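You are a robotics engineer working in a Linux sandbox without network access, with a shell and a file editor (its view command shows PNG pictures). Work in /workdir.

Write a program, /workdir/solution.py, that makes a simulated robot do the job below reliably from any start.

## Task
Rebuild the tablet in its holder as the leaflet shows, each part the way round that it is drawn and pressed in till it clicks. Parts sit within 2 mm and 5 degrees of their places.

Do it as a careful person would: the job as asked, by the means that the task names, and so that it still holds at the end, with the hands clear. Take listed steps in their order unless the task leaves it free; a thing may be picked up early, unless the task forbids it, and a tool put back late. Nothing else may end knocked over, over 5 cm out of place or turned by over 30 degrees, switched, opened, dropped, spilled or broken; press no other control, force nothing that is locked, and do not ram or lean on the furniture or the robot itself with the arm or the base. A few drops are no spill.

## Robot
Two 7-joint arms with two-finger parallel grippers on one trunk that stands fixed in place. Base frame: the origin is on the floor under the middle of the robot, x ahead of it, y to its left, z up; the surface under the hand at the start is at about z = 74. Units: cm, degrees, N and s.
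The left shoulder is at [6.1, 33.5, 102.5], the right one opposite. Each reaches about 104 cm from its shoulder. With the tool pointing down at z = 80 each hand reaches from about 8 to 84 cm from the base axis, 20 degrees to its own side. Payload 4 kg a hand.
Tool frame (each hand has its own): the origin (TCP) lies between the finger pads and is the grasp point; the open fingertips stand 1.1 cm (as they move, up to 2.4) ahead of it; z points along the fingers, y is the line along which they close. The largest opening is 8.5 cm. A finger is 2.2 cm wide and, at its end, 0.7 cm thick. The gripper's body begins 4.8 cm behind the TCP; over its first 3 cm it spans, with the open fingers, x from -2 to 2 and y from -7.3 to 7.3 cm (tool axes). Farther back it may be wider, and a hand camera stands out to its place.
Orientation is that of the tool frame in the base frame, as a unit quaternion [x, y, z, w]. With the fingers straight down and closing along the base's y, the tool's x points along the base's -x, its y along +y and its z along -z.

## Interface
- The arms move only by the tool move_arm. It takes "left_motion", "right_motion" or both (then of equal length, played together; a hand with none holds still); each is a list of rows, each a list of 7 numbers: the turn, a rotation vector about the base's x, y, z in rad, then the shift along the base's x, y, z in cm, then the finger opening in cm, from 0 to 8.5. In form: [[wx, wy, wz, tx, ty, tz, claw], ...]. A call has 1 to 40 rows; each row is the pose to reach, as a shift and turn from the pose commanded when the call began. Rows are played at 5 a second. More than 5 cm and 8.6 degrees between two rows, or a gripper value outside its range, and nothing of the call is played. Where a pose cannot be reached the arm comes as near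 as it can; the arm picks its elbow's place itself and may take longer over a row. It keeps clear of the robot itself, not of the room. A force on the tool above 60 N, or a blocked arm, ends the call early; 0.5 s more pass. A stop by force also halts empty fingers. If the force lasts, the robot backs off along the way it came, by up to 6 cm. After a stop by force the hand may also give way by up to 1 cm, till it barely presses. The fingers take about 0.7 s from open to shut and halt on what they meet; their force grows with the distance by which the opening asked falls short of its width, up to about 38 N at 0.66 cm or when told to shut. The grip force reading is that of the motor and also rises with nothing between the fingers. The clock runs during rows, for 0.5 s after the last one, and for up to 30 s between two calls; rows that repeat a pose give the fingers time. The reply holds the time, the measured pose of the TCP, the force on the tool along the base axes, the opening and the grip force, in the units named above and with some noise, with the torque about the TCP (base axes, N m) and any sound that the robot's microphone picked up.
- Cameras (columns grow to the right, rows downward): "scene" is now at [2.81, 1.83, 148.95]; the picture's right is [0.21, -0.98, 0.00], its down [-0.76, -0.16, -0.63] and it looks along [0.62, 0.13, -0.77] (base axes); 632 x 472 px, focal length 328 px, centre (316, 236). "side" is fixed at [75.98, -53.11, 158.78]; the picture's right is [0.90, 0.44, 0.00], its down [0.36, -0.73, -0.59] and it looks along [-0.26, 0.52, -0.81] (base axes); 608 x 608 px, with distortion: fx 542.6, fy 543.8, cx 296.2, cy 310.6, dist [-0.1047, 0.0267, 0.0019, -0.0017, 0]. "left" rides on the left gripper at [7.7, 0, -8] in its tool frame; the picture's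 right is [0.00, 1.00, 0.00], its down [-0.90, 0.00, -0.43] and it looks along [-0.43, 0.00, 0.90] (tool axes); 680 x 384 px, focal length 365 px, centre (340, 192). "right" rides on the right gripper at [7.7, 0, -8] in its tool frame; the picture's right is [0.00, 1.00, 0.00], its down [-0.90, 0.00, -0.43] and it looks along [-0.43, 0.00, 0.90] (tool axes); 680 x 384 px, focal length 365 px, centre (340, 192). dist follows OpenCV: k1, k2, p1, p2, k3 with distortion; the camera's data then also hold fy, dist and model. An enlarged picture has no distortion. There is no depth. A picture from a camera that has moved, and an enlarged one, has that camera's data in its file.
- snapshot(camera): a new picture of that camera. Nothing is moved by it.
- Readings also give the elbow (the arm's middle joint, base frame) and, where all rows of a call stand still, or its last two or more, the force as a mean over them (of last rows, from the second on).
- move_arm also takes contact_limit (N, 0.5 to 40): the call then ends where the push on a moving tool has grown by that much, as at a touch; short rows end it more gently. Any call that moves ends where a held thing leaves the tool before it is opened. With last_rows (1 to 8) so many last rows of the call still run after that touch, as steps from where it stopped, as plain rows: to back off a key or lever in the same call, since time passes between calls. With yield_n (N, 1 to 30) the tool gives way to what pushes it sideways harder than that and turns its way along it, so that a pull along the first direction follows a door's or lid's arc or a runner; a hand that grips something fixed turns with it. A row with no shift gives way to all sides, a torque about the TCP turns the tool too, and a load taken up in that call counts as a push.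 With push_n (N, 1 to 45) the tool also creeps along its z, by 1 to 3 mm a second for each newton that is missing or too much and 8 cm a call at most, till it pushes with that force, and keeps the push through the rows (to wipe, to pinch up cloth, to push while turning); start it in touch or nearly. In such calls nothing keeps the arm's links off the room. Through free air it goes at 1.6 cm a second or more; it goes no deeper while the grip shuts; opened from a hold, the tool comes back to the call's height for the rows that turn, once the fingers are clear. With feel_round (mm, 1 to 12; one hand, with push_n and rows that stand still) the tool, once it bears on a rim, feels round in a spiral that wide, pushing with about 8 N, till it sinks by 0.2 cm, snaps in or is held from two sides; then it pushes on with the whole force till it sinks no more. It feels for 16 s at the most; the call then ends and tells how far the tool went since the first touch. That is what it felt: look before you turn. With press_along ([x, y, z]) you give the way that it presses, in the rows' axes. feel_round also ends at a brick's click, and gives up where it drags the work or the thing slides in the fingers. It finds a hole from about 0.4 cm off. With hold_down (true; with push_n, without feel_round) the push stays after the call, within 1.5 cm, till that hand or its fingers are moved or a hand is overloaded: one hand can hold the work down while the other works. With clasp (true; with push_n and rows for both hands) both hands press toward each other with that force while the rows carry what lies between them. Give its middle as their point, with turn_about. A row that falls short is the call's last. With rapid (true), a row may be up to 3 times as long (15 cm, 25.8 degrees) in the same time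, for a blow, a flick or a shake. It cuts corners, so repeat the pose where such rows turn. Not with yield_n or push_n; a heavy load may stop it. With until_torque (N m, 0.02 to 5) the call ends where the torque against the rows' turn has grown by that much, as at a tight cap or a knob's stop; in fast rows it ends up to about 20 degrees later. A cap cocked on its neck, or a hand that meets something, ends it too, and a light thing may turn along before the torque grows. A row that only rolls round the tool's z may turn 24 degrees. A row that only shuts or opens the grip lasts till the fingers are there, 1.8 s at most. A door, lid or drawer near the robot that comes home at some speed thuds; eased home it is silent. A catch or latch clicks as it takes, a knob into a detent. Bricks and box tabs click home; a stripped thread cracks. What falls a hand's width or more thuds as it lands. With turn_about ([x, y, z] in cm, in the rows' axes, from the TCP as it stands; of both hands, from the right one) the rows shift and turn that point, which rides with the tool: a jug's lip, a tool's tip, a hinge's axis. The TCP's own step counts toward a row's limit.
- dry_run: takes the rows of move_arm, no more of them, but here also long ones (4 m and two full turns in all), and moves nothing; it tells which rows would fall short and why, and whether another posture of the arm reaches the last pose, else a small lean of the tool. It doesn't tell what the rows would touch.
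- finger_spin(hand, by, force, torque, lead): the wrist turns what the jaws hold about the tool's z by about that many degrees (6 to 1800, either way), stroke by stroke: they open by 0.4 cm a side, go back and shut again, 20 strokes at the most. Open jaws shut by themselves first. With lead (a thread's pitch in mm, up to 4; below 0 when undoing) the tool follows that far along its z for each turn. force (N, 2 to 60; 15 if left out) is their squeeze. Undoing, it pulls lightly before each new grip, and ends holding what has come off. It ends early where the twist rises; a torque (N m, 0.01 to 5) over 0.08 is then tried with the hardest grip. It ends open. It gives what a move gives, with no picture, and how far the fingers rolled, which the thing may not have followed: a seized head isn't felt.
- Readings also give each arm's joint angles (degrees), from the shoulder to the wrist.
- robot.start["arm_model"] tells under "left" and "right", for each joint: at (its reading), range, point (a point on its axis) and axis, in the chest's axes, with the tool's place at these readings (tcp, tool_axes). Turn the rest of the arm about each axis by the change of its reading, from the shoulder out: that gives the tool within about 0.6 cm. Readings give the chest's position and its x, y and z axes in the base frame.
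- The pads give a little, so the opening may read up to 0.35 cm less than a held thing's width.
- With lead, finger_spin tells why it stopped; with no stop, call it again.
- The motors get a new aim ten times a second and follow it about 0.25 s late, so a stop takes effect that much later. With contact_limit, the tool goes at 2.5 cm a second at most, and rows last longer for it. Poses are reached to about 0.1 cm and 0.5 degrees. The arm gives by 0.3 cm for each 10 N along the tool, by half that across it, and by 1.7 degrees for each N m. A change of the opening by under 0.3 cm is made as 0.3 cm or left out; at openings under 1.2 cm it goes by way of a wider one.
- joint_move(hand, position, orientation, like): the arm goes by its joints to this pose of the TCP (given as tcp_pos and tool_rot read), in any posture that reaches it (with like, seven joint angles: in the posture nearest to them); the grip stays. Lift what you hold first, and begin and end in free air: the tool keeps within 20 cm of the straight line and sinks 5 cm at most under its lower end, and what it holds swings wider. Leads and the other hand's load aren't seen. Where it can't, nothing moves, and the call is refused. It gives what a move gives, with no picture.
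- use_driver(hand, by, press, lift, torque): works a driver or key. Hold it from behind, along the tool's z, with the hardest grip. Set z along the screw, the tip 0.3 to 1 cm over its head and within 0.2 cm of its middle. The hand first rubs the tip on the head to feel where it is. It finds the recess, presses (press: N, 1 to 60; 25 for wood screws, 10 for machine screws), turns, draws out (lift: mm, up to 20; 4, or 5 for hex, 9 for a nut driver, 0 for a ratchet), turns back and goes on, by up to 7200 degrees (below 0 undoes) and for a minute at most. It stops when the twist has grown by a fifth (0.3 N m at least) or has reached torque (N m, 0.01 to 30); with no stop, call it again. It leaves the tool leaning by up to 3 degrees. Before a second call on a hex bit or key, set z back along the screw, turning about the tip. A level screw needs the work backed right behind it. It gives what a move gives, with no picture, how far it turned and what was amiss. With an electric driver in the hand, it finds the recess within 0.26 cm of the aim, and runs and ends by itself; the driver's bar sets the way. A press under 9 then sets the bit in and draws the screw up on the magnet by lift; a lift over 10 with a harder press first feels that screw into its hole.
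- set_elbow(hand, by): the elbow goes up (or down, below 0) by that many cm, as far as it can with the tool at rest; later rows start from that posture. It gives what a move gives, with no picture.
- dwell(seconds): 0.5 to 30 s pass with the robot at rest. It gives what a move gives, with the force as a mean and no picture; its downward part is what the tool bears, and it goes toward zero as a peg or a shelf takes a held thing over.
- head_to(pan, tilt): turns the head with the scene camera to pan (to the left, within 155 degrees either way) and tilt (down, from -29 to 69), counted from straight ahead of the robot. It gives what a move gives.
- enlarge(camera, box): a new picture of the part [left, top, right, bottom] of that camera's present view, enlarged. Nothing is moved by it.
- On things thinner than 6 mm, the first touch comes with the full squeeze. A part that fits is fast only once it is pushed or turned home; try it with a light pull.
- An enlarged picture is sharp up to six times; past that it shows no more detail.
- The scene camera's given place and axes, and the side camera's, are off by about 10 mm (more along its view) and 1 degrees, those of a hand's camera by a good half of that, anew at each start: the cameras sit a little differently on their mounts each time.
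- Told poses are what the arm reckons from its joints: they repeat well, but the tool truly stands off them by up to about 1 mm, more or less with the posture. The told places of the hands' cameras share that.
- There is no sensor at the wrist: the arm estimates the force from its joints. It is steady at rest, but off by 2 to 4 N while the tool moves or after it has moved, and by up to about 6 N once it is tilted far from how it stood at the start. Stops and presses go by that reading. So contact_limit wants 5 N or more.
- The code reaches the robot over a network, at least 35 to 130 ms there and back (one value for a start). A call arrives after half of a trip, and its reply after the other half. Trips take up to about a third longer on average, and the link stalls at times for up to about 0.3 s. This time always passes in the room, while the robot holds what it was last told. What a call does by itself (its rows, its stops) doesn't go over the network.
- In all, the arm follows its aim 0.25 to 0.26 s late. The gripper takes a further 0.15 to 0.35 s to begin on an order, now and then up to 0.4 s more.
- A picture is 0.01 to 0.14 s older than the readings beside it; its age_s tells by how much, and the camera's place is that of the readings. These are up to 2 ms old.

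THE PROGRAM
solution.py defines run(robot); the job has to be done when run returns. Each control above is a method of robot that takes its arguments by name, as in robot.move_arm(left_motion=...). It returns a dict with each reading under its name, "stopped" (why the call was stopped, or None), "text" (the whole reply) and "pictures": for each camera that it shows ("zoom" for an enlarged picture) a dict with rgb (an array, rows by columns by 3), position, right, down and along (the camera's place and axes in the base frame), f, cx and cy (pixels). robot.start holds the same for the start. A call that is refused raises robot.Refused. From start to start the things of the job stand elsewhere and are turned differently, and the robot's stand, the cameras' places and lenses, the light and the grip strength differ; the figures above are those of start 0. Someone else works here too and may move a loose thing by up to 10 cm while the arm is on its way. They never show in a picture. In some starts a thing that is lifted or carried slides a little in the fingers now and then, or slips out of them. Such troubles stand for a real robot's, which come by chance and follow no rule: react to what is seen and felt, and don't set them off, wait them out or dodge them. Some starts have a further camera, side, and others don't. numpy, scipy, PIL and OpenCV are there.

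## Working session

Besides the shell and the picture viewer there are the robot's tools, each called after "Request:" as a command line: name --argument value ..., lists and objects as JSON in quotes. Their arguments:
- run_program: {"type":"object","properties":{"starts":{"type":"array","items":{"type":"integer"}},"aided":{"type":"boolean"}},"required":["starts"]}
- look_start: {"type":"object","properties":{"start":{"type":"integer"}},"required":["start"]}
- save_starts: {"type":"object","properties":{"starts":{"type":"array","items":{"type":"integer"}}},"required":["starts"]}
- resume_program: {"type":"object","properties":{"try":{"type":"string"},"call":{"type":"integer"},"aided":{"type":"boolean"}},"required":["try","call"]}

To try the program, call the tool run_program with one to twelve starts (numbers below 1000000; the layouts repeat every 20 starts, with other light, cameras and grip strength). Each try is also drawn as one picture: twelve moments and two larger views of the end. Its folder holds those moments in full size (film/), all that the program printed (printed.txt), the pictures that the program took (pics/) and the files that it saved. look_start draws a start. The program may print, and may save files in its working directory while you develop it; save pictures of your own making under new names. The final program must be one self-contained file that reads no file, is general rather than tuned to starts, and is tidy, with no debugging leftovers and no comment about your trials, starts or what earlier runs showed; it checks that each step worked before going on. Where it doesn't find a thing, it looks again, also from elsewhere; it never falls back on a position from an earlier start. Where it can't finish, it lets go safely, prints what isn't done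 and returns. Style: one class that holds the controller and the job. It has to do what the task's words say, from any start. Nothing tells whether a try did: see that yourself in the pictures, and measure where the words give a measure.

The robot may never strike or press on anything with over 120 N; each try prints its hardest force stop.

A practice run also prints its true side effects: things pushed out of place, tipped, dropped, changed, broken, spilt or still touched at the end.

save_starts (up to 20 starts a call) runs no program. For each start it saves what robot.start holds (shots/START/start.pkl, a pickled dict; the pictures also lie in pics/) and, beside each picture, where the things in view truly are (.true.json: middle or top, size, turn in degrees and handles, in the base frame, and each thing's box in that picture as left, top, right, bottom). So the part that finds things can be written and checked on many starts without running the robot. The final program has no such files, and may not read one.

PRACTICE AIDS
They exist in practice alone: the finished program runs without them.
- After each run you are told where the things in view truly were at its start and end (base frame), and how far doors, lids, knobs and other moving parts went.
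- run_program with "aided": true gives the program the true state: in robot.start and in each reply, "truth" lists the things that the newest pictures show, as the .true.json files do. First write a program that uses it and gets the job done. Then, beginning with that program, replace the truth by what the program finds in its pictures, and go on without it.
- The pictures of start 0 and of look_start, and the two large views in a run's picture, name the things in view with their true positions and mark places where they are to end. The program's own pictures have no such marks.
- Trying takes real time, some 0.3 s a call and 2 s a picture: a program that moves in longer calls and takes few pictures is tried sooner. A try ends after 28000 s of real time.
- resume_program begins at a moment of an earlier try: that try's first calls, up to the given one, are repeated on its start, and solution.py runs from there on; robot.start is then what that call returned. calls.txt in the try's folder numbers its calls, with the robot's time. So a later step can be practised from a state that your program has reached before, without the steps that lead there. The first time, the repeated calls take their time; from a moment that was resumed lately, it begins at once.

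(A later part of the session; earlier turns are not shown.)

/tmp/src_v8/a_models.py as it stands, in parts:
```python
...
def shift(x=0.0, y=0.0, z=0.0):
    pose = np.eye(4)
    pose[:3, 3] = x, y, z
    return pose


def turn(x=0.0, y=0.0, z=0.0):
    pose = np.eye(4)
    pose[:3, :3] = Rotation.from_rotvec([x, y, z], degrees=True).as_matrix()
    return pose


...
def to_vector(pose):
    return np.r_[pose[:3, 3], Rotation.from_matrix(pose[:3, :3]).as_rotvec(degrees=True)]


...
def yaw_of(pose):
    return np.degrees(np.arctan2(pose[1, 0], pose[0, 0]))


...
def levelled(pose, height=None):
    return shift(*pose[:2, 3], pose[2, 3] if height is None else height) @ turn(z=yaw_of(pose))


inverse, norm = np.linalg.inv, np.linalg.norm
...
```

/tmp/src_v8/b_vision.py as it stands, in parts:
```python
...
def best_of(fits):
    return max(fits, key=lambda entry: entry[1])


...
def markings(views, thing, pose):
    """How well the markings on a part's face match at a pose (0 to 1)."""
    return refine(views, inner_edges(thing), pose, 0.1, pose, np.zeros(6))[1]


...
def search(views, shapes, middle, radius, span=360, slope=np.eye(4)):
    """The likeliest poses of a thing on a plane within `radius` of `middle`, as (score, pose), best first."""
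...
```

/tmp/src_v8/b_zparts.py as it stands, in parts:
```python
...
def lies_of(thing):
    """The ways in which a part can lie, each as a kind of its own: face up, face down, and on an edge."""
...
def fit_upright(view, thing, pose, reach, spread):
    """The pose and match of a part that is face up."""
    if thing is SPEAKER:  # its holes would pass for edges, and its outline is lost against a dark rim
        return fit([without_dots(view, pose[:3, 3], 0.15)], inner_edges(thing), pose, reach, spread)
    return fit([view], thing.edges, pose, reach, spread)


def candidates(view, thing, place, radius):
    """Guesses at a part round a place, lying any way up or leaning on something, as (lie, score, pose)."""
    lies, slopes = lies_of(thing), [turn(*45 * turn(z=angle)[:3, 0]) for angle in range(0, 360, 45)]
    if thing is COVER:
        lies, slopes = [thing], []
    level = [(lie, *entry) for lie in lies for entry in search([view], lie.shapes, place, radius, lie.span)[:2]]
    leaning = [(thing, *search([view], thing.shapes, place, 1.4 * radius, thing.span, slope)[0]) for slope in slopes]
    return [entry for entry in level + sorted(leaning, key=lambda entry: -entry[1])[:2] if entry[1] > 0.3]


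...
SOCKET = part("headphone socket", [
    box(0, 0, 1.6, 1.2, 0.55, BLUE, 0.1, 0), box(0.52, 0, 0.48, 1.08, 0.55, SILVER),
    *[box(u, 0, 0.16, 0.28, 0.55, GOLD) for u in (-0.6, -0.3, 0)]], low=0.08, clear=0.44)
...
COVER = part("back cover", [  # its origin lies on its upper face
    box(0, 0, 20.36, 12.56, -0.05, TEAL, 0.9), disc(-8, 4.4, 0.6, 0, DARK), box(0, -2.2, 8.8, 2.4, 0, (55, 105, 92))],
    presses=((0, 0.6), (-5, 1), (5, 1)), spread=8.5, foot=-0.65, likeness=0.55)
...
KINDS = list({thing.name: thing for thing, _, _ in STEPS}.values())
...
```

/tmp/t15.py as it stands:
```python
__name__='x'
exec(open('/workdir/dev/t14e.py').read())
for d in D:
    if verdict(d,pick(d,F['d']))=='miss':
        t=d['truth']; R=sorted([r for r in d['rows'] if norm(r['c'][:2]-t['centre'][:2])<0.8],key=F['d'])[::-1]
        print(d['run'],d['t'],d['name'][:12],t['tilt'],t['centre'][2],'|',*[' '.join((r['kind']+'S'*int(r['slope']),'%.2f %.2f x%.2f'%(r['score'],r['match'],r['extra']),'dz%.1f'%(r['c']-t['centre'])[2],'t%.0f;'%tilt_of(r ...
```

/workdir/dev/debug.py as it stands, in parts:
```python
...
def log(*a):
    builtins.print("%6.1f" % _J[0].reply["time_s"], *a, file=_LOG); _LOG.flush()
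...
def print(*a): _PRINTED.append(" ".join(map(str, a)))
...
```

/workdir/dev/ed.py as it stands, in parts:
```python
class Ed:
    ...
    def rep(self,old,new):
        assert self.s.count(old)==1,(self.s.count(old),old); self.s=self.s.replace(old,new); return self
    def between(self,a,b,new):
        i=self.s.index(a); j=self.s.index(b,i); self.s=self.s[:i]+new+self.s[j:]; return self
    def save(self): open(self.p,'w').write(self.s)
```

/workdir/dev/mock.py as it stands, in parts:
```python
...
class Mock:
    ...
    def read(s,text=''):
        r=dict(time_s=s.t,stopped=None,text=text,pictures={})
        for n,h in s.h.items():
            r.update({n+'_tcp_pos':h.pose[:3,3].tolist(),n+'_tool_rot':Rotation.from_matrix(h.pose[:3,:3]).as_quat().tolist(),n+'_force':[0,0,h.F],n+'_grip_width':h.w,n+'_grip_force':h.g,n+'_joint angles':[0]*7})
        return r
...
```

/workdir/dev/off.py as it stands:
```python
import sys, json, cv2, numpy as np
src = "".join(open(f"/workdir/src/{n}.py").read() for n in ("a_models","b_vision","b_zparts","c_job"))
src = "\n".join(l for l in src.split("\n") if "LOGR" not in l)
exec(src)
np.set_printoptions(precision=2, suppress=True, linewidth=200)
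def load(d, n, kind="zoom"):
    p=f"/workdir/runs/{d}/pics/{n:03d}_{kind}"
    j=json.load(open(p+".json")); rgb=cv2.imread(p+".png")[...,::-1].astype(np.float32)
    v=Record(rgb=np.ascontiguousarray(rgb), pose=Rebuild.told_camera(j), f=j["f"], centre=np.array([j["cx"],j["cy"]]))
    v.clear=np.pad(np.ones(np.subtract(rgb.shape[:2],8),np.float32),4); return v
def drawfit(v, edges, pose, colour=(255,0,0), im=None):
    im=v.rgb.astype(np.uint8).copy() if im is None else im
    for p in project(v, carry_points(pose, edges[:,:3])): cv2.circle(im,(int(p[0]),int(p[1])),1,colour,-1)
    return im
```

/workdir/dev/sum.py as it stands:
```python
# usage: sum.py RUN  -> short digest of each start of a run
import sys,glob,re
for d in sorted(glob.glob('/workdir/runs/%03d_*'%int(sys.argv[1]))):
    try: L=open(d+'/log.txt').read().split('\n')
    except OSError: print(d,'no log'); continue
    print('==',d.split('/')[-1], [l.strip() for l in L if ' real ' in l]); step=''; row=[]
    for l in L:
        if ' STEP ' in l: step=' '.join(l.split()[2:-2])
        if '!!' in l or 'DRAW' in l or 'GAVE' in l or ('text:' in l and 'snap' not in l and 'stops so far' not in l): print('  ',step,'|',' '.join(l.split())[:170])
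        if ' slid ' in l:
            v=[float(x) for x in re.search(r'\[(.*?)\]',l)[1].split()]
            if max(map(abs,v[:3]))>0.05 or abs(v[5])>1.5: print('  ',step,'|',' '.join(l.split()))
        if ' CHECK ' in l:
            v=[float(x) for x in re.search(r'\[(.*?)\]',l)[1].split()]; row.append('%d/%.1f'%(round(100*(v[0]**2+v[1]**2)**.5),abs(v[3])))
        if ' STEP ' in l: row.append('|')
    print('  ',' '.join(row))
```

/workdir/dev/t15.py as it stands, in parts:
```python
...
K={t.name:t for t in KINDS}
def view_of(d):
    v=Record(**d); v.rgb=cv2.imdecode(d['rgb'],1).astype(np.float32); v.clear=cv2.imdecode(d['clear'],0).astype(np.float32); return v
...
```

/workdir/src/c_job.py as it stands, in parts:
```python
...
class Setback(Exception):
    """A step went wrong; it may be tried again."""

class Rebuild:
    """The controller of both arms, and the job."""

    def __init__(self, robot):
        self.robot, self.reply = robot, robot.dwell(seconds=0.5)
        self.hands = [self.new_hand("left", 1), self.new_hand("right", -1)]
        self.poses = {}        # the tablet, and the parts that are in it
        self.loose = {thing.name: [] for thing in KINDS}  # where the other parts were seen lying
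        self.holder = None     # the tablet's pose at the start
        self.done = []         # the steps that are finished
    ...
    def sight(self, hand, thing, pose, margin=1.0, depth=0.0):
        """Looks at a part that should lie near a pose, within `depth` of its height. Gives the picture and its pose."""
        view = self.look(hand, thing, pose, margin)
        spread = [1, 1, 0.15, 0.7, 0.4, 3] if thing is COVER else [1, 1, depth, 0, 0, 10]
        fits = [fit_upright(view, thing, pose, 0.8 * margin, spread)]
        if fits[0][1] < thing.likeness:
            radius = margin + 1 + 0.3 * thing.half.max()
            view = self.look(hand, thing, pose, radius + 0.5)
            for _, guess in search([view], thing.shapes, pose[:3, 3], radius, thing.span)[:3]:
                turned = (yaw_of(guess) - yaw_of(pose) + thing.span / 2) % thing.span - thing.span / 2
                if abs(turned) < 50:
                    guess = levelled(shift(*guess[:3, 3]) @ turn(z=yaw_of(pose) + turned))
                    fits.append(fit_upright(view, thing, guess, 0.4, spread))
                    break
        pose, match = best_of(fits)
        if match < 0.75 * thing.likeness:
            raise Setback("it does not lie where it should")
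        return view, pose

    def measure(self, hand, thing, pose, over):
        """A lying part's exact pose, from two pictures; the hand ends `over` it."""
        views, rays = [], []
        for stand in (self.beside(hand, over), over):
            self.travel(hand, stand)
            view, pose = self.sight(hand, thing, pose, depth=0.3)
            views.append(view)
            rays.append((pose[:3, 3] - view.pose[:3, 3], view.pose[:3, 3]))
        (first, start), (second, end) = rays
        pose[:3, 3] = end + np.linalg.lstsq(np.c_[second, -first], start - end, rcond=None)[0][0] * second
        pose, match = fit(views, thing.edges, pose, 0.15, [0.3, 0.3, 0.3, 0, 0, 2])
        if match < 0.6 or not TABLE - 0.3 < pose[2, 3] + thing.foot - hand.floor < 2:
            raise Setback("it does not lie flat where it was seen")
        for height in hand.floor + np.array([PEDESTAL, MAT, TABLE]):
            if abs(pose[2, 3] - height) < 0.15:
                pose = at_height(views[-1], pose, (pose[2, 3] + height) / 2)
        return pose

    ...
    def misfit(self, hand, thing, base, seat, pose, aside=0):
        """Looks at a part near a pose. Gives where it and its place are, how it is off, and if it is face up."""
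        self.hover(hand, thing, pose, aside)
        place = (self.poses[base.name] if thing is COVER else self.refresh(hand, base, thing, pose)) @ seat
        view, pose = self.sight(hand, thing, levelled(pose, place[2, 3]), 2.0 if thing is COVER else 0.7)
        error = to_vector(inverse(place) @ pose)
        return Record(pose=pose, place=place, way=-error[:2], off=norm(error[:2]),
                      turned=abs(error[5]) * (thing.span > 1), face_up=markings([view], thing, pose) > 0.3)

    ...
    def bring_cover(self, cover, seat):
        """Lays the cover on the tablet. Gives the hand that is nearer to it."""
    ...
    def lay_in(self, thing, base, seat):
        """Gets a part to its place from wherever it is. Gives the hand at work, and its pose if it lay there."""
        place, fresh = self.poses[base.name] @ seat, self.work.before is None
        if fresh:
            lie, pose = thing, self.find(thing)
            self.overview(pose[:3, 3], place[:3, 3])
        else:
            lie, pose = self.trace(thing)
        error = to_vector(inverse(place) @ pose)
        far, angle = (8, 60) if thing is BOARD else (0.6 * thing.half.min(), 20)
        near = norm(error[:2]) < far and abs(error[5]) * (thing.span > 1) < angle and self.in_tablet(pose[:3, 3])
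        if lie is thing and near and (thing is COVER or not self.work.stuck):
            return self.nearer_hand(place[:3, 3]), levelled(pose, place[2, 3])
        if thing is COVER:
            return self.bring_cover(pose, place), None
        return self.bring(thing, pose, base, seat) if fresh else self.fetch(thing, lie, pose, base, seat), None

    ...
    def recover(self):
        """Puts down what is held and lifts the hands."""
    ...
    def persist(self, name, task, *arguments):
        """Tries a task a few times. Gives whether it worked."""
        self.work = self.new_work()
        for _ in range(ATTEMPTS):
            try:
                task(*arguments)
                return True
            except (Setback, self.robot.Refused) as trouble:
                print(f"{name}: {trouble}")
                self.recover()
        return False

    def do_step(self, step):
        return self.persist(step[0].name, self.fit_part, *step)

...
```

View /workdir/dev/a.png

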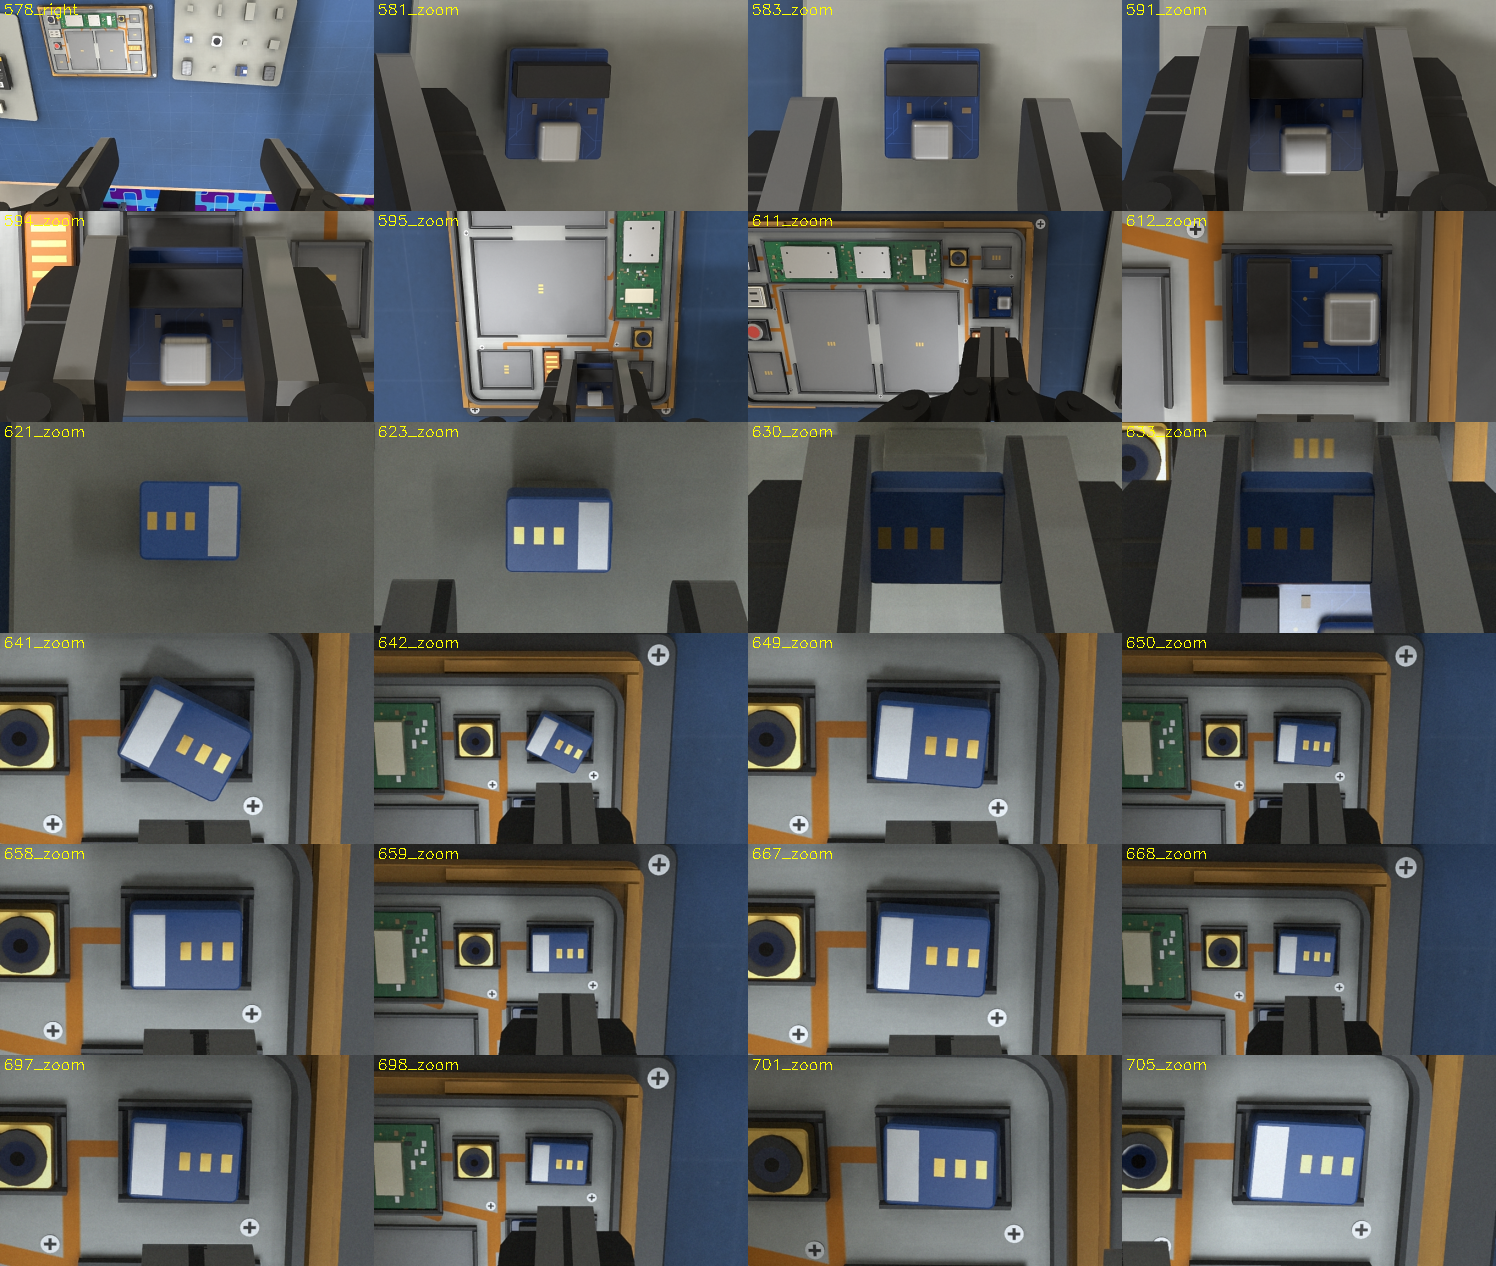

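```bash
cd /workdir && cat dev/t15.py; ls runs/*/views.pkl | wc -l; du -sh runs; df -h /workdir | tail -1
```

```text
"""How often does a check view's fit come back to the true pose from a perturbed start?"""
exec(open('/workdir/dev/off.py').read())
import pickle,glob,collections,os
if not os.path.exists('/tmp/checks.pkl'):
    out=[]
    for f in sorted(glob.glob('/workdir/runs/036*/views.pkl')+glob.glob('/workdir/runs/031*/views.pkl')):
        V=pickle.load(open(f,'rb'))
        for i,d in enumerate(V):
            if ' sight ' in d['tag'] and 'best' in d and d['best'][2]>0.8 and ' refresh ' in V[i-1]['tag']:
                out.append((f.split('/')[-2],d))
    pickle.dump(out,open('/tmp/checks.pkl','wb'))
C=pickle.load(open('/tmp/checks.pkl','rb'))
K={t.name:t for t in KINDS}
def view_of(d):
    v=Record(**d); v.rgb=cv2.imdecode(d['rgb'],1).astype(np.float32); v.clear=cv2.imdecode(d['clear'],0).astype(np.float32); return v
if __name__=='__main__':
  rng=np.random.default_rng(0); R=collections.defaultdict(list)
  only=sys.argv[1:]
  for name,d in C:
    t=K[d['tag'].split(' ',3)[3]]
    if only and not any(o in t.name for o in only): continue
    if not only and len(R[t.name])>=40: continue
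    v=view_of(d); true=d["best"][1]

    for k in range(2):
        p=true@shift(*rng.uniform(-0.35,0.35,2))@turn(z=rng.uniform(-3,3))
        q,m=fit_upright(v,t,p,0.56,[1,1,0,0,0,10])
        e=to_vector(inverse(true)@q)
        R[t.name].append((norm(e[:2])>0.08,m))
        if norm(e[:2])>0.08 and only: print(name,d['tag'],e[[0,1,5]],'%.2f vs %.2f'%(m,d['best'][2]))
  for k,r in R.items(): r=np.array(r); print('%-18s n %d wrong %d  match %.2f min %.2f'%(k,len(r),r[:,0].sum(),r[:,1].mean(),r[:,1].min()))
69
12G	runs
/dev/vda        252G   13G   69G  16% /
```

```bash
cd /workdir && cat > dev/t17.py <<'E'
"""Way-round test: match of the true pose and of its turned twins, in real check views."""
exec(open('/workdir/dev/t15.py').read().replace("if __name__=='__main__':","if 0:"))
R=collections.defaultdict(list)
for name,d in C:
    t=K[d['tag'].split(' ',3)[3]]
    if t.span<=90 or len(R[t.name])>=40: continue
    v=view_of(d); true=d['best'][1]; sp=[1,1,0,0,0,10]
    row=[fit_upright(v,t,true,0.56,sp)[1],markings([v],t,true)]
    for a in (90,180,270):
        if a<t.span:
            q,m=fit_upright(v,t,true@turn(z=a),0.56,sp); row+=[m,markings([v],t,q)]
    R[t.name].append(row)
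for k,r in R.items():
    r=np.array(r); print('%-17s n %d true min %.2f/%.2f  twins max'%(k,len(r),*r[:,:2].min(0)),r[:,2:].max(0),'gap',(r[:,:1]-r[:,2::2]).min().round(2),(r[:,1:2]-r[:,3::2]).min().round(2))
E
time python3 dev/t17.py
```

```text
main board        n 30 true min 0.97/0.96  twins max [0.58 0.64 0.83 0.78 0.46 0.43] gap 0.17 0.22
wide shield       n 30 true min 0.94/1.00  twins max [0.72 0.84] gap 0.28 0.16
small shield      n 30 true min 0.84/1.00  twins max [0.71 0.37] gap 0.13 0.63
card reader       n 32 true min 0.96/0.94  twins max [0.57 0.44] gap 0.41 0.53
antenna           n 30 true min 0.83/0.66  twins max [0.78 0.62] gap 0.15 0.19
charging board    n 30 true min 0.81/0.84  twins max [0.71 0.66 0.75 0.6  0.72 0.71] gap 0.14 0.23
headphone socket  n 34 true min 0.86/1.00  twins max [0.68 0.53 0.71 0.73 0.67 0.53] gap 0.19 0.27
loudspeaker       n 40 true min 0.93/0.83  twins max [0.57 0.61] gap 0.36 0.32
battery           n 40 true min 0.85/1.00  twins max [0.67 0.67 0.78 0.71 0.66 0.69] gap 0.09 0.29
white plate       n 31 true min 0.93/1.00  twins max [0.58 0.64] gap 0.39 0.36
real	1m3.785s
user	2m5.233s
sys	0m0.954s
```

```bash
cd /workdir && python3 - <<'E'
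exec(open('dev/ed.py').read())
e=Ed('src/b_zparts.py')
e.rep('''def candidates(view''','''def turned_round(view, thing, pose, match):
    """Whether a picture shows a part some quarter turns away from the pose that was fitted to it."""
    merit = match + markings([view], thing, pose)
    others = (fit_upright(view, thing, pose @ turn(z=angle), 0.55, [1, 1, 0, 0, 0, 10])
              for angle in range(90, thing.span, 90))
    return match < 0.9 and any(its + markings([view], thing, other) > merit + 0.15 for other, its in others)


def candidates(view''')
e.save()
e=Ed('src/c_job.py')
e.between('''                if abs(turned) < 50:
                    guess = levelled''','''        return view, pose

    def measure''','''                guess = levelled(shift(*guess[:3, 3]) @ turn(z=yaw_of(pose) + turned))
                fits.append(fit_upright(view, thing, guess, 0.4, spread))
                if abs(turned) < 50:
                    break
        seen, match = best_of(fits)
        if match < 0.75 * thing.likeness:
            raise Setback("it does not lie where it should")
        if abs(yaw_of(inverse(pose) @ seen)) > 55 or turned_round(view, thing, seen, match):
            raise Setback("it lies the wrong way round")
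''')
e.rep('''        return view, pose

    def measure''','''        return view, seen

    def measure''')
e.save()
E
grep -n -A22 "def sight" src/c_job.py
cat > /tmp/t69.py <<'E'
exec(open('/workdir/dev/off.py').read())
J=Rebuild.__new__(Rebuild)
for a in (641,649,658,667,697,701):
    v1,v2=load('041_start69',a),load('041_start69',a+1)
    ray=v1.pose[:3,:3]@np.r_[(np.array([340,192])-v1.centre)/v1.f,1]; p=v1.pose[:3,3]+ray*(76.3-v1.pose[2,3])/ray[2]
    s,g=search([v2],SOCKET.shapes,np.r_[p[:2],76.0],2)[0]
    exp=shift(*g[:3,3])@turn(z=-90); it=iter([v1,v2]); J.look=lambda *a: next(it)
    try: print(a,'search',round(s,2),to_vector(g)[[0,1,5]],'->',to_vector(J.sight(None,SOCKET,exp,0.7)[1]))
    except Setback as e: print(a,'search',round(s,2),to_vector(g)[[0,1,5]],e)
    q,m=fit_upright(v1,SOCKET,exp,0.56,[1,1,0,0,0,10]); print('    first fit %.2f'%m, 'twin test',turned_round(v1,SOCKET,q,m))
E
python3 /tmp/t69.py
```

```text
463:    def sight(self, hand, thing, pose, margin=1.0, depth=0.0):
464-        """Looks at a part that should lie near a pose, within `depth` of its height. Gives the picture and its pose."""
465-        view = self.look(hand, thing, pose, margin)
466-        spread = [1, 1, 0.15, 0.7, 0.4, 3] if thing is COVER else [1, 1, depth, 0, 0, 10]
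467-        fits = [fit_upright(view, thing, pose, 0.8 * margin, spread)]
468-        if fits[0][1] < thing.likeness:
469-            radius = margin + 1 + 0.3 * thing.half.max()
470-            view = self.look(hand, thing, pose, radius + 0.5)
471-            for _, guess in search([view], thing.shapes, pose[:3, 3], radius, thing.span)[:3]:
472-                turned = (yaw_of(guess) - yaw_of(pose) + thing.span / 2) % thing.span - thing.span / 2
473-                guess = levelled(shift(*guess[:3, 3]) @ turn(z=yaw_of(pose) + turned))
474-                fits.append(fit_upright(view, thing, guess, 0.4, spread))
475-                if abs(turned) < 50:
476-                    break
477-        seen, match = best_of(fits)
478-        if match < 0.75 * thing.likeness:
479-            raise Setback("it does not lie where it should")
480-        if abs(yaw_of(inverse(pose) @ seen)) > 55 or turned_round(view, thing, seen, match):
481-            raise Setback("it lies the wrong way round")
482-        return view, seen
483-
484-    def measure(self, hand, thing, pose, over):
485-        """A lying part's exact pose, from two pictures; the hand ends `over` it."""
641 search 0.59 [74.82  3.47 60.  ] it lies the wrong way round
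    first fit 0.64 twin test True
649 search 0.67 [74.8   3.58 90.  ] it lies the wrong way round
    first fit 0.67 twin test True
658 search 0.69 [74.82  3.51 90.  ] it lies the wrong way round
    first fit 0.65 twin test True
667 search 0.69 [74.81  3.56 90.  ] it lies the wrong way round
    first fit 0.68 twin test True
697 search 0.69 [74.89  3.54 90.  ] it lies the wrong way round
    first fit 0.64 twin test True
701 search 0.67 [74.94  3.41 90.  ] it lies the wrong way round
    first fit 0.64 twin test True
```

```bash
cd /workdir && cat > dev/t18.py <<'E'
"""False alarms of turned_round, and the markings' match, over all 'sight' views of nominal debug runs."""
exec(open('/workdir/dev/off.py').read())
import pickle,glob,collections
K={t.name:t for t in KINDS}; R=collections.defaultdict(list)
def view_of(d):
    v=Record(**d); v.rgb=cv2.imdecode(d['rgb'],1).astype(np.float32); v.clear=cv2.imdecode(d['clear'],0).astype(np.float32); return v
for f in sorted(sum((glob.glob('/workdir/runs/%s*/views.pkl'%r) for r in sys.argv[1:]),[])):
    V=pickle.load(open(f,'rb'))
    for i,d in enumerate(V):
        if ' sight ' in d['tag'] and 'best' in d and d['best'][2]>0.5:
            t=K[d['tag'].split(' ',3)[3]]; v=view_of(d); p=d['best'][1]
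            p,m=fit_upright(v,t,p,0.3,[1,1,0,0,0,3]); k=markings([v],t,p); check=' refresh ' in V[i-1]['tag'] or t is COVER
            if check: R[t.name].append((m,k))
            if m<0.9 and turned_round(v,t,p,m): print('ALARM',f.split('/')[-2],d['tag'],'%.2f %.2f'%(m,k))
            if check and k<0.55: print('low',f.split('/')[-2],d['tag'],'%.2f %.2f'%(m,k))
for k,r in R.items(): r=np.array(r); print('%-17s n %d match'%(k,len(r)),np.percentile(r[:,0],[0,5,50]),'markings',np.percentile(r[:,1],[0,5,50]))
E
time python3 dev/t18.py 031 036 039 040
```

```text
low 031_start39 79 sight r small camera 0.57 0.19
low 031_start39 82 sight r small camera 0.53 0.10
low 036_start48 237 sight r camera window 0.82 0.47
main board        n 61 match [0.79 0.85 1.  ] markings [0.81 0.89 1.  ]
wide shield       n 56 match [0.9  0.92 0.99] markings [1. 1. 1.]
small shield      n 56 match [0.82 0.89 1.  ] markings [1. 1. 1.]
large camera      n 56 match [0.83 0.84 0.93] markings [0.79 0.81 0.9 ]
small camera      n 63 match [0.53 0.79 0.85] markings [0.1  0.63 0.75]
vibration motor   n 56 match [0.95 0.95 0.97] markings [1. 1. 1.]
card reader       n 60 match [0.92 0.95 0.99] markings [0.87 0.92 0.99]
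antenna           n 56 match [0.83 0.86 0.96] markings [0.66 0.79 1.  ]
charging board    n 56 match [0.79 0.82 0.93] markings [0.82 0.82 0.93]
headphone socket  n 64 match [0.87 0.9  0.97] markings [1. 1. 1.]
loudspeaker       n 115 match [0.93 0.93 0.93] markings [0.93 0.93 0.93]
battery           n 112 match [0.86 0.88 0.92] markings [0.96 1.   1.  ]
back cover        n 197 match [0.9  0.98 1.  ] markings [0.98 0.99 1.  ]
white plate       n 57 match [0.91 0.96 1.  ] markings [1. 1. 1.]
camera window     n 61 match [0.8  0.82 0.94] markings [0.47 0.58 0.94]
real	1m38.521s
user	3m12.836s
sys	0m2.526s
```

```bash
cd /workdir && cat dev/mkpairs.py | cut -c1-220; ls -la /tmp/rec_pairs.pkl
```

```text
# collects the pairs of recognise pictures with the truth -> /tmp/rec_pairs.pkl
exec(open('/workdir/dev/views.py').read().split("if __name__")[0])
P={p.name:p for p,_,_ in STEPS}; out=[]
for run in sys.argv[1:]:
    V=load(run); seen=set(); st=pickle.load(open(folder(run)+'/state00.pkl','rb')); holder=st['holder']
    R=[v for v in V if ' recognise ' in v.tag]
    for a,b in zip(R,R[1:]):
        if not (b.t-a.t<4 and a.tag.split()[2:]==b.tag.split()[2:]): continue
        name=a.tag.split(' ',3)[3]; n=name.split(); thing=P[name]
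        ray=a.pose[:3,:3]@np.r_[(np.array([340,192])-a.centre)/a.f,1]; place=a.pose[:3,3]+ray*(holder[2,3]-1.2-a.pose[2,3])/ray[2]
        radius=max(1.0,192/a.f*27-1.5*norm(thing.half))
        tr=[t for t in a.truth if n[0] in t['name'] and n[-1] in t['name'] and norm(t['centre'][:2]-place[:2])<radius+0.7]
        if name=='white plate': continue
        key=(name,)+tuple(np.round(place[:2]/1.5))+tuple(round(t['tilt']/10) for t in tr)
        if key in seen: continue
        seen.add(key)
        for v in (a,b): v.best=None
        out.append(dict(run=run,t=int(a.t),name=name,views=[a,b],truth=tr and tr[0],place=place,radius=radius,holder=holder))
pickle.dump(out,open('/tmp/rec_pairs.pkl','wb')); print(len(out), sum(bool(o['truth']) for o in out))
print(sorted((o['truth']['tilt']) for o in out if o['truth']))
-rw-r--r-- 1 agent agent 67864968 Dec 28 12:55 /tmp/rec_pairs.pkl
```

```bash
cd /workdir && cat > /tmp/t19.py <<'E'
exec(open('/workdir/dev/off.py').read())
import pickle,collections
K={t.name:t for t in KINDS}; R=collections.defaultdict(list)
for o in pickle.load(open('/tmp/rec_pairs.pkl','rb')):
    tr=o['truth']
    if not tr or tr['tilt']<170: continue
    t=K[o['name']]
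    for v in o['views']:
        if v.rgb.ndim<3: v.rgb=cv2.imdecode(v.rgb,1).astype(np.float32); v.clear=cv2.imdecode(v.clear,0).astype(np.float32)
        back=lies_of(t)[1]; g=search([v],back.shapes,np.r_[tr['centre'][:2],tr['centre'][2]-t.height/2],0.5,back.span)[0][1]
        best=max(((m,markings([v],t,q)) for a in range(0,max(t.span,1),180) for q,m in [fit_upright(v,t,g@turn(z=a),0.56,[1,1,0,0,0,10])]))
        R[t.name].append(best)
for k,r in R.items(): print(k,' '.join('%.2f/%.2f'%e for e in r))
E
python3 /tmp/t19.py
```

```text
large camera 0.42/0.02 0.43/0.04 0.43/0.04 0.46/0.09
vibration motor 0.92/0.80 0.81/0.55 0.59/0.05 0.61/0.09 0.58/0.02 0.58/0.02
camera window 0.61/0.02 0.62/0.04 0.53/0.02 0.51/0.02 0.61/0.02 0.60/0.01 0.62/0.06 0.62/0.06 0.64/0.08 0.63/0.08 0.63/0.06 0.63/0.07 0.62/0.06 0.61/0.06
wide shield 0.70/0.09 0.69/0.05 0.70/0.08 0.67/0.08 0.68/0.04 0.70/0.09
small camera 0.50/0.13 0.52/0.10 0.49/0.13 0.46/0.14 0.47/0.10 0.46/0.09 0.47/0.10 0.47/0.10 0.47/0.11 0.48/0.11 0.47/0.10 0.48/0.13
card reader 0.37/0.07 0.36/0.04 0.39/0.09 0.39/0.09
headphone socket 0.59/0.32 0.60/0.33
antenna 0.66/0.27 0.63/0.26
loudspeaker 0.54/0.62 0.54/0.65
small shield 0.66/0.08 0.66/0.11
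```

```bash
cd /workdir && python3 - <<'E'
exec(open('dev/ed.py').read())
e=Ed('src/c_job.py')
e.rep('''        """Looks at a part that should lie near a pose, within `depth` of its height. Gives the picture and its pose."""''',
      '''        """Looks at a part that should lie near a pose, within `depth` of its height. Gives picture, pose and match."""''')
e.rep("        return view, seen\n","        return view, seen, match\n")
e.rep("            view, pose = self.sight(hand, thing, pose, depth=0.3)","            view, pose, _ = self.sight(hand, thing, pose, depth=0.3)")
e.rep("        view, pose = self.sight(hand, thing, levelled(pose, place[2, 3]), 2.0 if thing is COVER else 0.7)",
      "        view, pose, match = self.sight(hand, thing, levelled(pose, place[2, 3]), 2.0 if thing is COVER else 0.7)")
e.rep("face_up=markings([view], thing, pose) > 0.3)","face_up=match + markings([view], thing, pose) > 1.25)")
e.rep('''class Rebuild:
''','''class Impasse(Setback):
    """A step went wrong, and trying on would do harm."""


class Rebuild:
''')
e.rep('''        if thing is COVER:
            return self.bring_cover(pose, place), None
''','''        if self.work.doubted and norm(error[:2]) < 0.3:  # pulling at it would lift the tablet
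            raise Impasse("it has clicked in askew")
        if thing is COVER:
            return self.bring_cover(pose, place), None
''')
e.rep('''                self.recover()
        return False
''','''                self.recover()
                if isinstance(trouble, Impasse):
                    break
        return False
''')
e.save()
E
cat > dev/p_spin.py <<'E'

_sd = Rebuild.set_down
def _sd2(self, hand, thing, goal, base=None):
    r = _sd(self, hand, thing, goal, base)
    return r
_br = Rebuild.bring
def _br2(self, thing, pose, base, seat):
    angle = {"headphone socket": 180, "charging board": 180, "battery": 180, "small shield": 90, "card reader": 90, "large camera": 40}.get(thing.name, 0)
    if angle and not getattr(self.work, "probed", False):
        self.work.probed = True; log("  !! probe spin", angle)
        seat = shift(z=0.15 * (angle != 180)) @ seat @ turn(z=angle)
    return _br(self, thing, pose, base, seat)
Rebuild.bring = _br2
ATTEMPTS = 12
E
python3 dev/build.py dev/p_spin.py && (time timeout 580 python3 dev/mock.py 13 2>&1 | tail -22 | cut -c1-150)
```

```text
13 lines; [] ['The tablet is rebuilt.']
small shield: it lies the wrong way round
card reader: it lies the wrong way round
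charging board: it lies the wrong way round
headphone socket: it lies the wrong way round
battery: it lies the wrong way round
battery: it lies the wrong way round
battery: the grip missed it
battery: the grip missed it
battery: it had to be drawn clear
battery: the grip missed it
battery: the grip missed it
battery: it had to be drawn clear
The tablet is rebuilt.
seated 17 of 17 t 1310.9000000001151
real	2m55.440s
user	4m15.244s
sys	0m1.612s
```

Request:
run_program --starts '[69,68]' --aided true

```text
start 69: the program ran to its end; ended at 2095 s after 1351 calls; force stops 0; side effects: none; picture: runs/042_start69/film.png
truly, at the start (base frame, cm): main board middle [72.7, 40.2, 75.7], turned -94.0 degrees; large camera middle [76.3, -7.1, 75.8], turned -96.0 degrees; small camera middle [70.0, -18.0, 75.8], turned -96.0 degrees; card reader middle [75.3, -23.9, 75.7], turned 0.0 degrees; vibration motor middle [64.8, -12.1, 75.7], turned -92.0 degrees; headphone socket middle [70.7, -6.8, 75.8], turned -91.0 degrees; charging board middle [64.4, -17.7, 75.7], turned -92.0 degrees; antenna module middle [76.0, -12.7, 75.7], turned -4.0 degrees; loudspeaker middle [65.1, -6.5, 75.8], turned -92.0 degrees; loudspeaker middle [64.1, -23.2, 75.8], turned -90.0 degrees; tablet battery middle [64.5, 45.6, 75.7], turned -93.0 degrees; tablet battery middle [63.8, 36.0, 75.7], turned -93.0 degrees; wide shield middle [75.6, -18.3, 75.7], turned -3.0 degrees; small shield middle [69.7, -23.6, 75.7], turned -96.0 degrees; back cover middle [95.9, -10.2, 77.0], turned -79.0 degrees; camera window middle [70.4, -12.4, 75.7], turned -96.0 degrees
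truly, at the end (base frame, cm): main board middle [74.2, 12.8, 76.2], turned -90.0 degrees; large camera middle [74.4, 20.0, 76.3], turned -89.0 degrees; small camera middle [74.5, 6.0, 76.2], turned -89.0 degrees; card reader middle [71.9, 20.0, 76.2], turned -89.0 degrees; vibration motor middle [69.5, 20.0, 76.2], turned -91.0 degrees; headphone socket middle [74.5, 3.6, 76.2], turned -89.0 degrees; charging board middle [71.6, 3.8, 76.2], turned -90.0 degrees; antenna module middle [69.1, 4.0, 76.2], turned -89.0 degrees; loudspeaker middle [66.2, 20.0, 76.3], turned -89.0 degrees; loudspeaker middle [66.2, 4.0, 76.3], turned -90.0 degrees; tablet battery middle [68.5, 8.9, 76.2], turned -90.0 degrees; tablet battery middle [68.5, 15.1, 76.2], turned -90.0 degrees; wide shield middle [74.2, 15.4, 76.3], turned -89.0 degrees; small shield middle [74.2, 11.4, 76.3], turned -90.0 degrees; back cover middle [70.0, 12.0, 76.6], turned -90.0 degrees; camera window middle [54.1, 15.8, 74.2], turned 25.0 degrees
16 lines; ['CRASH error("OpenCV(4.12.0) /io/opencv/modules/imgproc/src/imgwarp.cpp:1703: error: (-215:Assertion failed) !_map1.empty() in function \'remap\'\\n")'] ['CRASH error("OpenCV(4.12.0) /io/opencv/modules/imgproc/src/imgwarp.cpp:1703: error: (-215:Assertion failed) !_map1.empty() in function \'remap\'\\n")']

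start 68: the program ran to its end; ended at 1675 s after 1130 calls; force stops 1, the hardest at 60 N; side effects: none; picture: runs/042_start68/film.png
truly, at the start (base frame, cm): main board middle [73.4, 26.0, 75.7], turned -88.0 degrees; large camera middle [63.3, -27.5, 75.8], turned -109.0 degrees; small camera middle [54.8, -36.7, 75.8], turned -109.0 degrees; card reader middle [58.6, -43.7, 75.7], turned -13.0 degrees; vibration motor middle [50.9, -29.8, 75.7], turned -104.0 degrees; headphone socket middle [57.9, -26.0, 75.8], turned -104.0 degrees; charging board middle [49.4, -35.2, 75.7], turned -105.0 degrees; antenna module middle [61.7, -32.9, 75.7], turned -17.0 degrees; loudspeaker middle [52.5, -24.4, 75.8], turned -105.0 degrees; loudspeaker middle [47.8, -40.6, 75.8], turned -103.0 degrees; tablet battery middle [64.6, 30.5, 75.7], turned -87.0 degrees; tablet battery middle [64.9, 20.9, 75.7], turned -86.0 degrees; wide shield middle [60.1, -38.3, 75.7], turned -15.0 degrees; small shield middle [53.2, -42.1, 75.7], turned -109.0 degrees; back cover middle [80.7, -30.2, 77.0], turned -102.0 degrees; camera window middle [56.3, -31.4, 75.7], turned -109.0 degrees
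truly, at the end (base frame, cm): main board middle [64.2, -2.2, 76.2], turned -90.0 degrees; large camera middle [64.4, 5.0, 76.3], turned -89.0 degrees; card reader middle [61.9, 5.0, 76.2], turned -90.0 degrees; vibration motor middle [59.5, 5.0, 76.2], turned -92.0 degrees; headphone socket middle [64.5, -11.4, 76.2], turned -91.0 degrees; charging board middle [61.6, -11.2, 76.2], turned -90.0 degrees; antenna module middle [59.1, -11.0, 76.2], turned -90.0 degrees; loudspeaker middle [56.2, 5.0, 76.3], turned -89.0 degrees; loudspeaker middle [56.2, -11.0, 76.3], turned -89.0 degrees; tablet battery middle [58.5, -6.1, 76.2], turned -90.0 degrees; tablet battery middle [58.5, 0.1, 76.2], turned -90.0 degrees; wide shield middle [64.2, 0.4, 76.3], turned -90.0 degrees; small shield middle [64.2, -3.6, 76.3], turned -89.0 degrees; back cover middle [60.0, -3.0, 76.6], turned -90.0 degrees; camera window middle [64.4, 5.0, 77.0], turned -90.0 degrees; stand plate middle [57.8, -3.0, 77.0], turned -90.0 degrees
13 lines; [] ['The tablet is rebuilt.']
```

```bash
cd /workdir; grep -A24 "CRASH" runs/042_start69/log.txt | cut -c1-170 | grep -v "^ *[~^]*$" | tail -22; python3 dev/sum.py 42 | grep -v -E "slid|^   \|" | cut -c1-150
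```

```text
2094.9 !! CRASH Traceback (most recent call last):
  File "solution.py", line 1669, in run
    try: main(_Counted(robot))
  File "solution.py", line 1666, in main
    def main(robot): Rebuild(robot).run()
  File "solution.py", line 1523, in run
    if not self.do_step(step):
  File "solution.py", line 1642, in _ds2
    if not _ds(s, step):
  File "solution.py", line 1518, in do_step
    return self.persist(step[0].name, self.fit_part, *step)
  File "solution.py", line 1508, in persist
    task(*arguments)
  File "solution.py", line 1547, in f
    try: r = orig(self, *a, **k)
  File "solution.py", line 1479, in fit_part
    hand, found = self.lay_in(thing, base, seat)
== 042_start68 ['1675.3 real 1584.1109075546265 cpu 170.065384134 views 359']
   2 small shield | 229.9 !! probe spin 90
   2 small shield | 255.0 !! fit_part it lies the wrong way round
   3 large camera | 323.6 !! probe spin 40
   3 large camera | 354.1 !! play the right arm stopped: stopped in row 15 (right hand): the force on the tool changed by as much as was asked; the co
   3 large camera | 359.1 DRAW [ 0.03 -0.01] 0.35
   6 card reader | 454.4 !! probe spin 90
   6 card reader | 479.6 !! fit_part it lies the wrong way round
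   6 card reader | 522.2 !! fit_part the grip missed it
   6 card reader | 563.9 !! play the left arm stopped: stopped in row 14 (left hand): the force on the tool changed by as much as was asked; the comma
   6 card reader | 565.3 !! fit_part the grip missed it
   6 card reader | 603.1 !! play the left arm stopped: stopped in row 15 (left hand): the force on the tool changed by as much as was asked; the comma
   6 card reader | 605.4 !! play the left arm stopped: stopped in row 3 (left hand): the force on the tool passed its limit at 60 N (the readings are 
   6 card reader | 606.8 DRAW [-2.6 0. ] 0.5
   6 card reader | 606.8 !! fit_part it had to be drawn clear
   8 charging board | 746.8 !! probe spin 180
   8 charging board | 774.7 !! fit_part it lies the wrong way round
   8 charging board | 807.6 !! fit_part the grip missed it
   8 charging board | 837.6 !! play the right arm stopped: stopped in row 14 (right hand): the force on the tool changed by as much as was asked; the 
   8 charging board | 848.2 !! play the right arm stopped: stopped in row 8 (right hand): the held thing left the tool; the commanded pose is now the 
   8 charging board | 848.2 !! fit_part the right arm stopped: stopped in row 8 (right hand): the held thing left the tool; the commanded pose is now 
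   8 charging board | 898.7 !! play the right arm stopped: stopped in row 15 (right hand): the force on the tool changed by as much as was asked; the 
   8 charging board | 902.5 DRAW [-0.01 -0. ] 0.35
   9 headphone socket | 924.9 !! probe spin 180
   9 headphone socket | 951.1 !! fit_part it lies the wrong way round
   12 battery | 1112.3 !! probe spin 180
   12 battery | 1139.1 !! fit_part it lies the wrong way round
   12 battery | 1181.4 text: ['heard: pop']
   12 battery | 1181.4 !! fit_part the grip missed it
   13 battery | 1345.8 !! probe spin 180
   13 battery | 1372.7 !! fit_part it lies the wrong way round
   14 back cover | 1541.6 DRAW [-0.89 0.06] 0.35
   14 back cover | 1555.2 text: ['heard: pop']
== 042_start69 ['2094.9 real 1803.4822454452515 cpu 199.09595596 views 427']
   1 wide shield | 220.1 !! fit_part it does not lie where it should
   2 small shield | 293.6 !! probe spin 90
   2 small shield | 351.7 !! fit_part it lies the wrong way round
   3 large camera | 429.0 !! probe spin 40
   3 large camera | 497.0 DRAW [ 0.06 -0.03] 0.35
   6 card reader | 639.4 !! probe spin 90
   6 card reader | 697.4 !! fit_part it lies the wrong way round
   6 card reader | 739.5 !! fit_part the grip missed it
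   6 card reader | 781.8 !! fit_part the grip missed it
   6 card reader | 818.7 !! play the left arm stopped: stopped in row 15 (left hand): the force on the tool changed by as much as was asked; the comma
   6 card reader | 825.4 DRAW [-2.6 0. ] 0.5
   6 card reader | 825.4 !! fit_part it had to be drawn clear
   8 charging board | 978.7 !! probe spin 180
   8 charging board | 1042.6 !! fit_part it lies the wrong way round
   8 charging board | 1087.2 !! fit_part the grip missed it
   9 headphone socket | 1193.9 !! probe spin 180
   9 headphone socket | 1252.1 !! fit_part it lies the wrong way round
   9 headphone socket | 1305.7 !! play the left arm stopped: stopped in row 21 (left hand): the held thing left the tool; the commanded pose is now th
   9 headphone socket | 1305.7 !! fit_part the left arm stopped: stopped in row 21 (left hand): the held thing left the tool; the commanded pose is no
   12 battery | 1489.5 !! probe spin 180
   12 battery | 1506.5 !! play the left arm stopped: stopped in row 21 (left hand): the held thing left the tool; the commanded pose is now the measur
   12 battery | 1506.5 !! fit_part the left arm stopped: stopped in row 21 (left hand): the held thing left the tool; the commanded pose is now the me
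   13 battery | 1599.9 !! probe spin 180
   13 battery | 1615.6 !! play the left arm stopped: stopped in row 9 (left hand): the held thing left the tool; the commanded pose is now the measure
   13 battery | 1615.6 !! fit_part the left arm stopped: stopped in row 9 (left hand): the held thing left the tool; the commanded pose is now the mea
   13 battery | 1684.9 !! play the left arm stopped: stopped in row 4 (left hand): the held thing left the tool; the commanded pose is now the measure
   13 battery | 1684.9 !! fit_part the left arm stopped: stopped in row 4 (left hand): the held thing left the tool; the commanded pose is now the mea
   13 battery | 1743.1 text: ['heard: pop']
   14 back cover | 1834.6 DRAW [0.36 0.06] 0.35
   14 back cover | 1844.1 DRAW [0.19 0.04] 0.35
   14 back cover | 1854.3 DRAW [0.18 0.08] 0.75
   15 white plate | 1916.5 DRAW [-0.03 -0.08] 0.35
   16 camera window | 1987.0 !! play the left arm stopped: stopped in row 6 (left hand): the held thing left the tool; the commanded pose is now the m
   16 camera window | 1987.0 !! fit_part the left arm stopped: stopped in row 6 (left hand): the held thing left the tool; the commanded pose is now t
   16 camera window | 2023.2 !! play the left arm stopped: stopped in row 14 (left hand): the force on the tool changed by as much as was asked; the c
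   16 camera window | 2033.1 !! play the left arm stopped: stopped in row 8 (left hand): the held thing left the tool; the commanded pose is now the m
   16 camera window | 2033.1 !! fit_part the left arm stopped: stopped in row 8 (left hand): the held thing left the tool; the commanded pose is now t
   16 camera window | 2070.0 !! play the left arm stopped: stopped in row 14 (left hand): the force on the tool changed by as much as was asked; the c
   16 camera window | 2094.9 !! CRASH Traceback (most recent call last):
```

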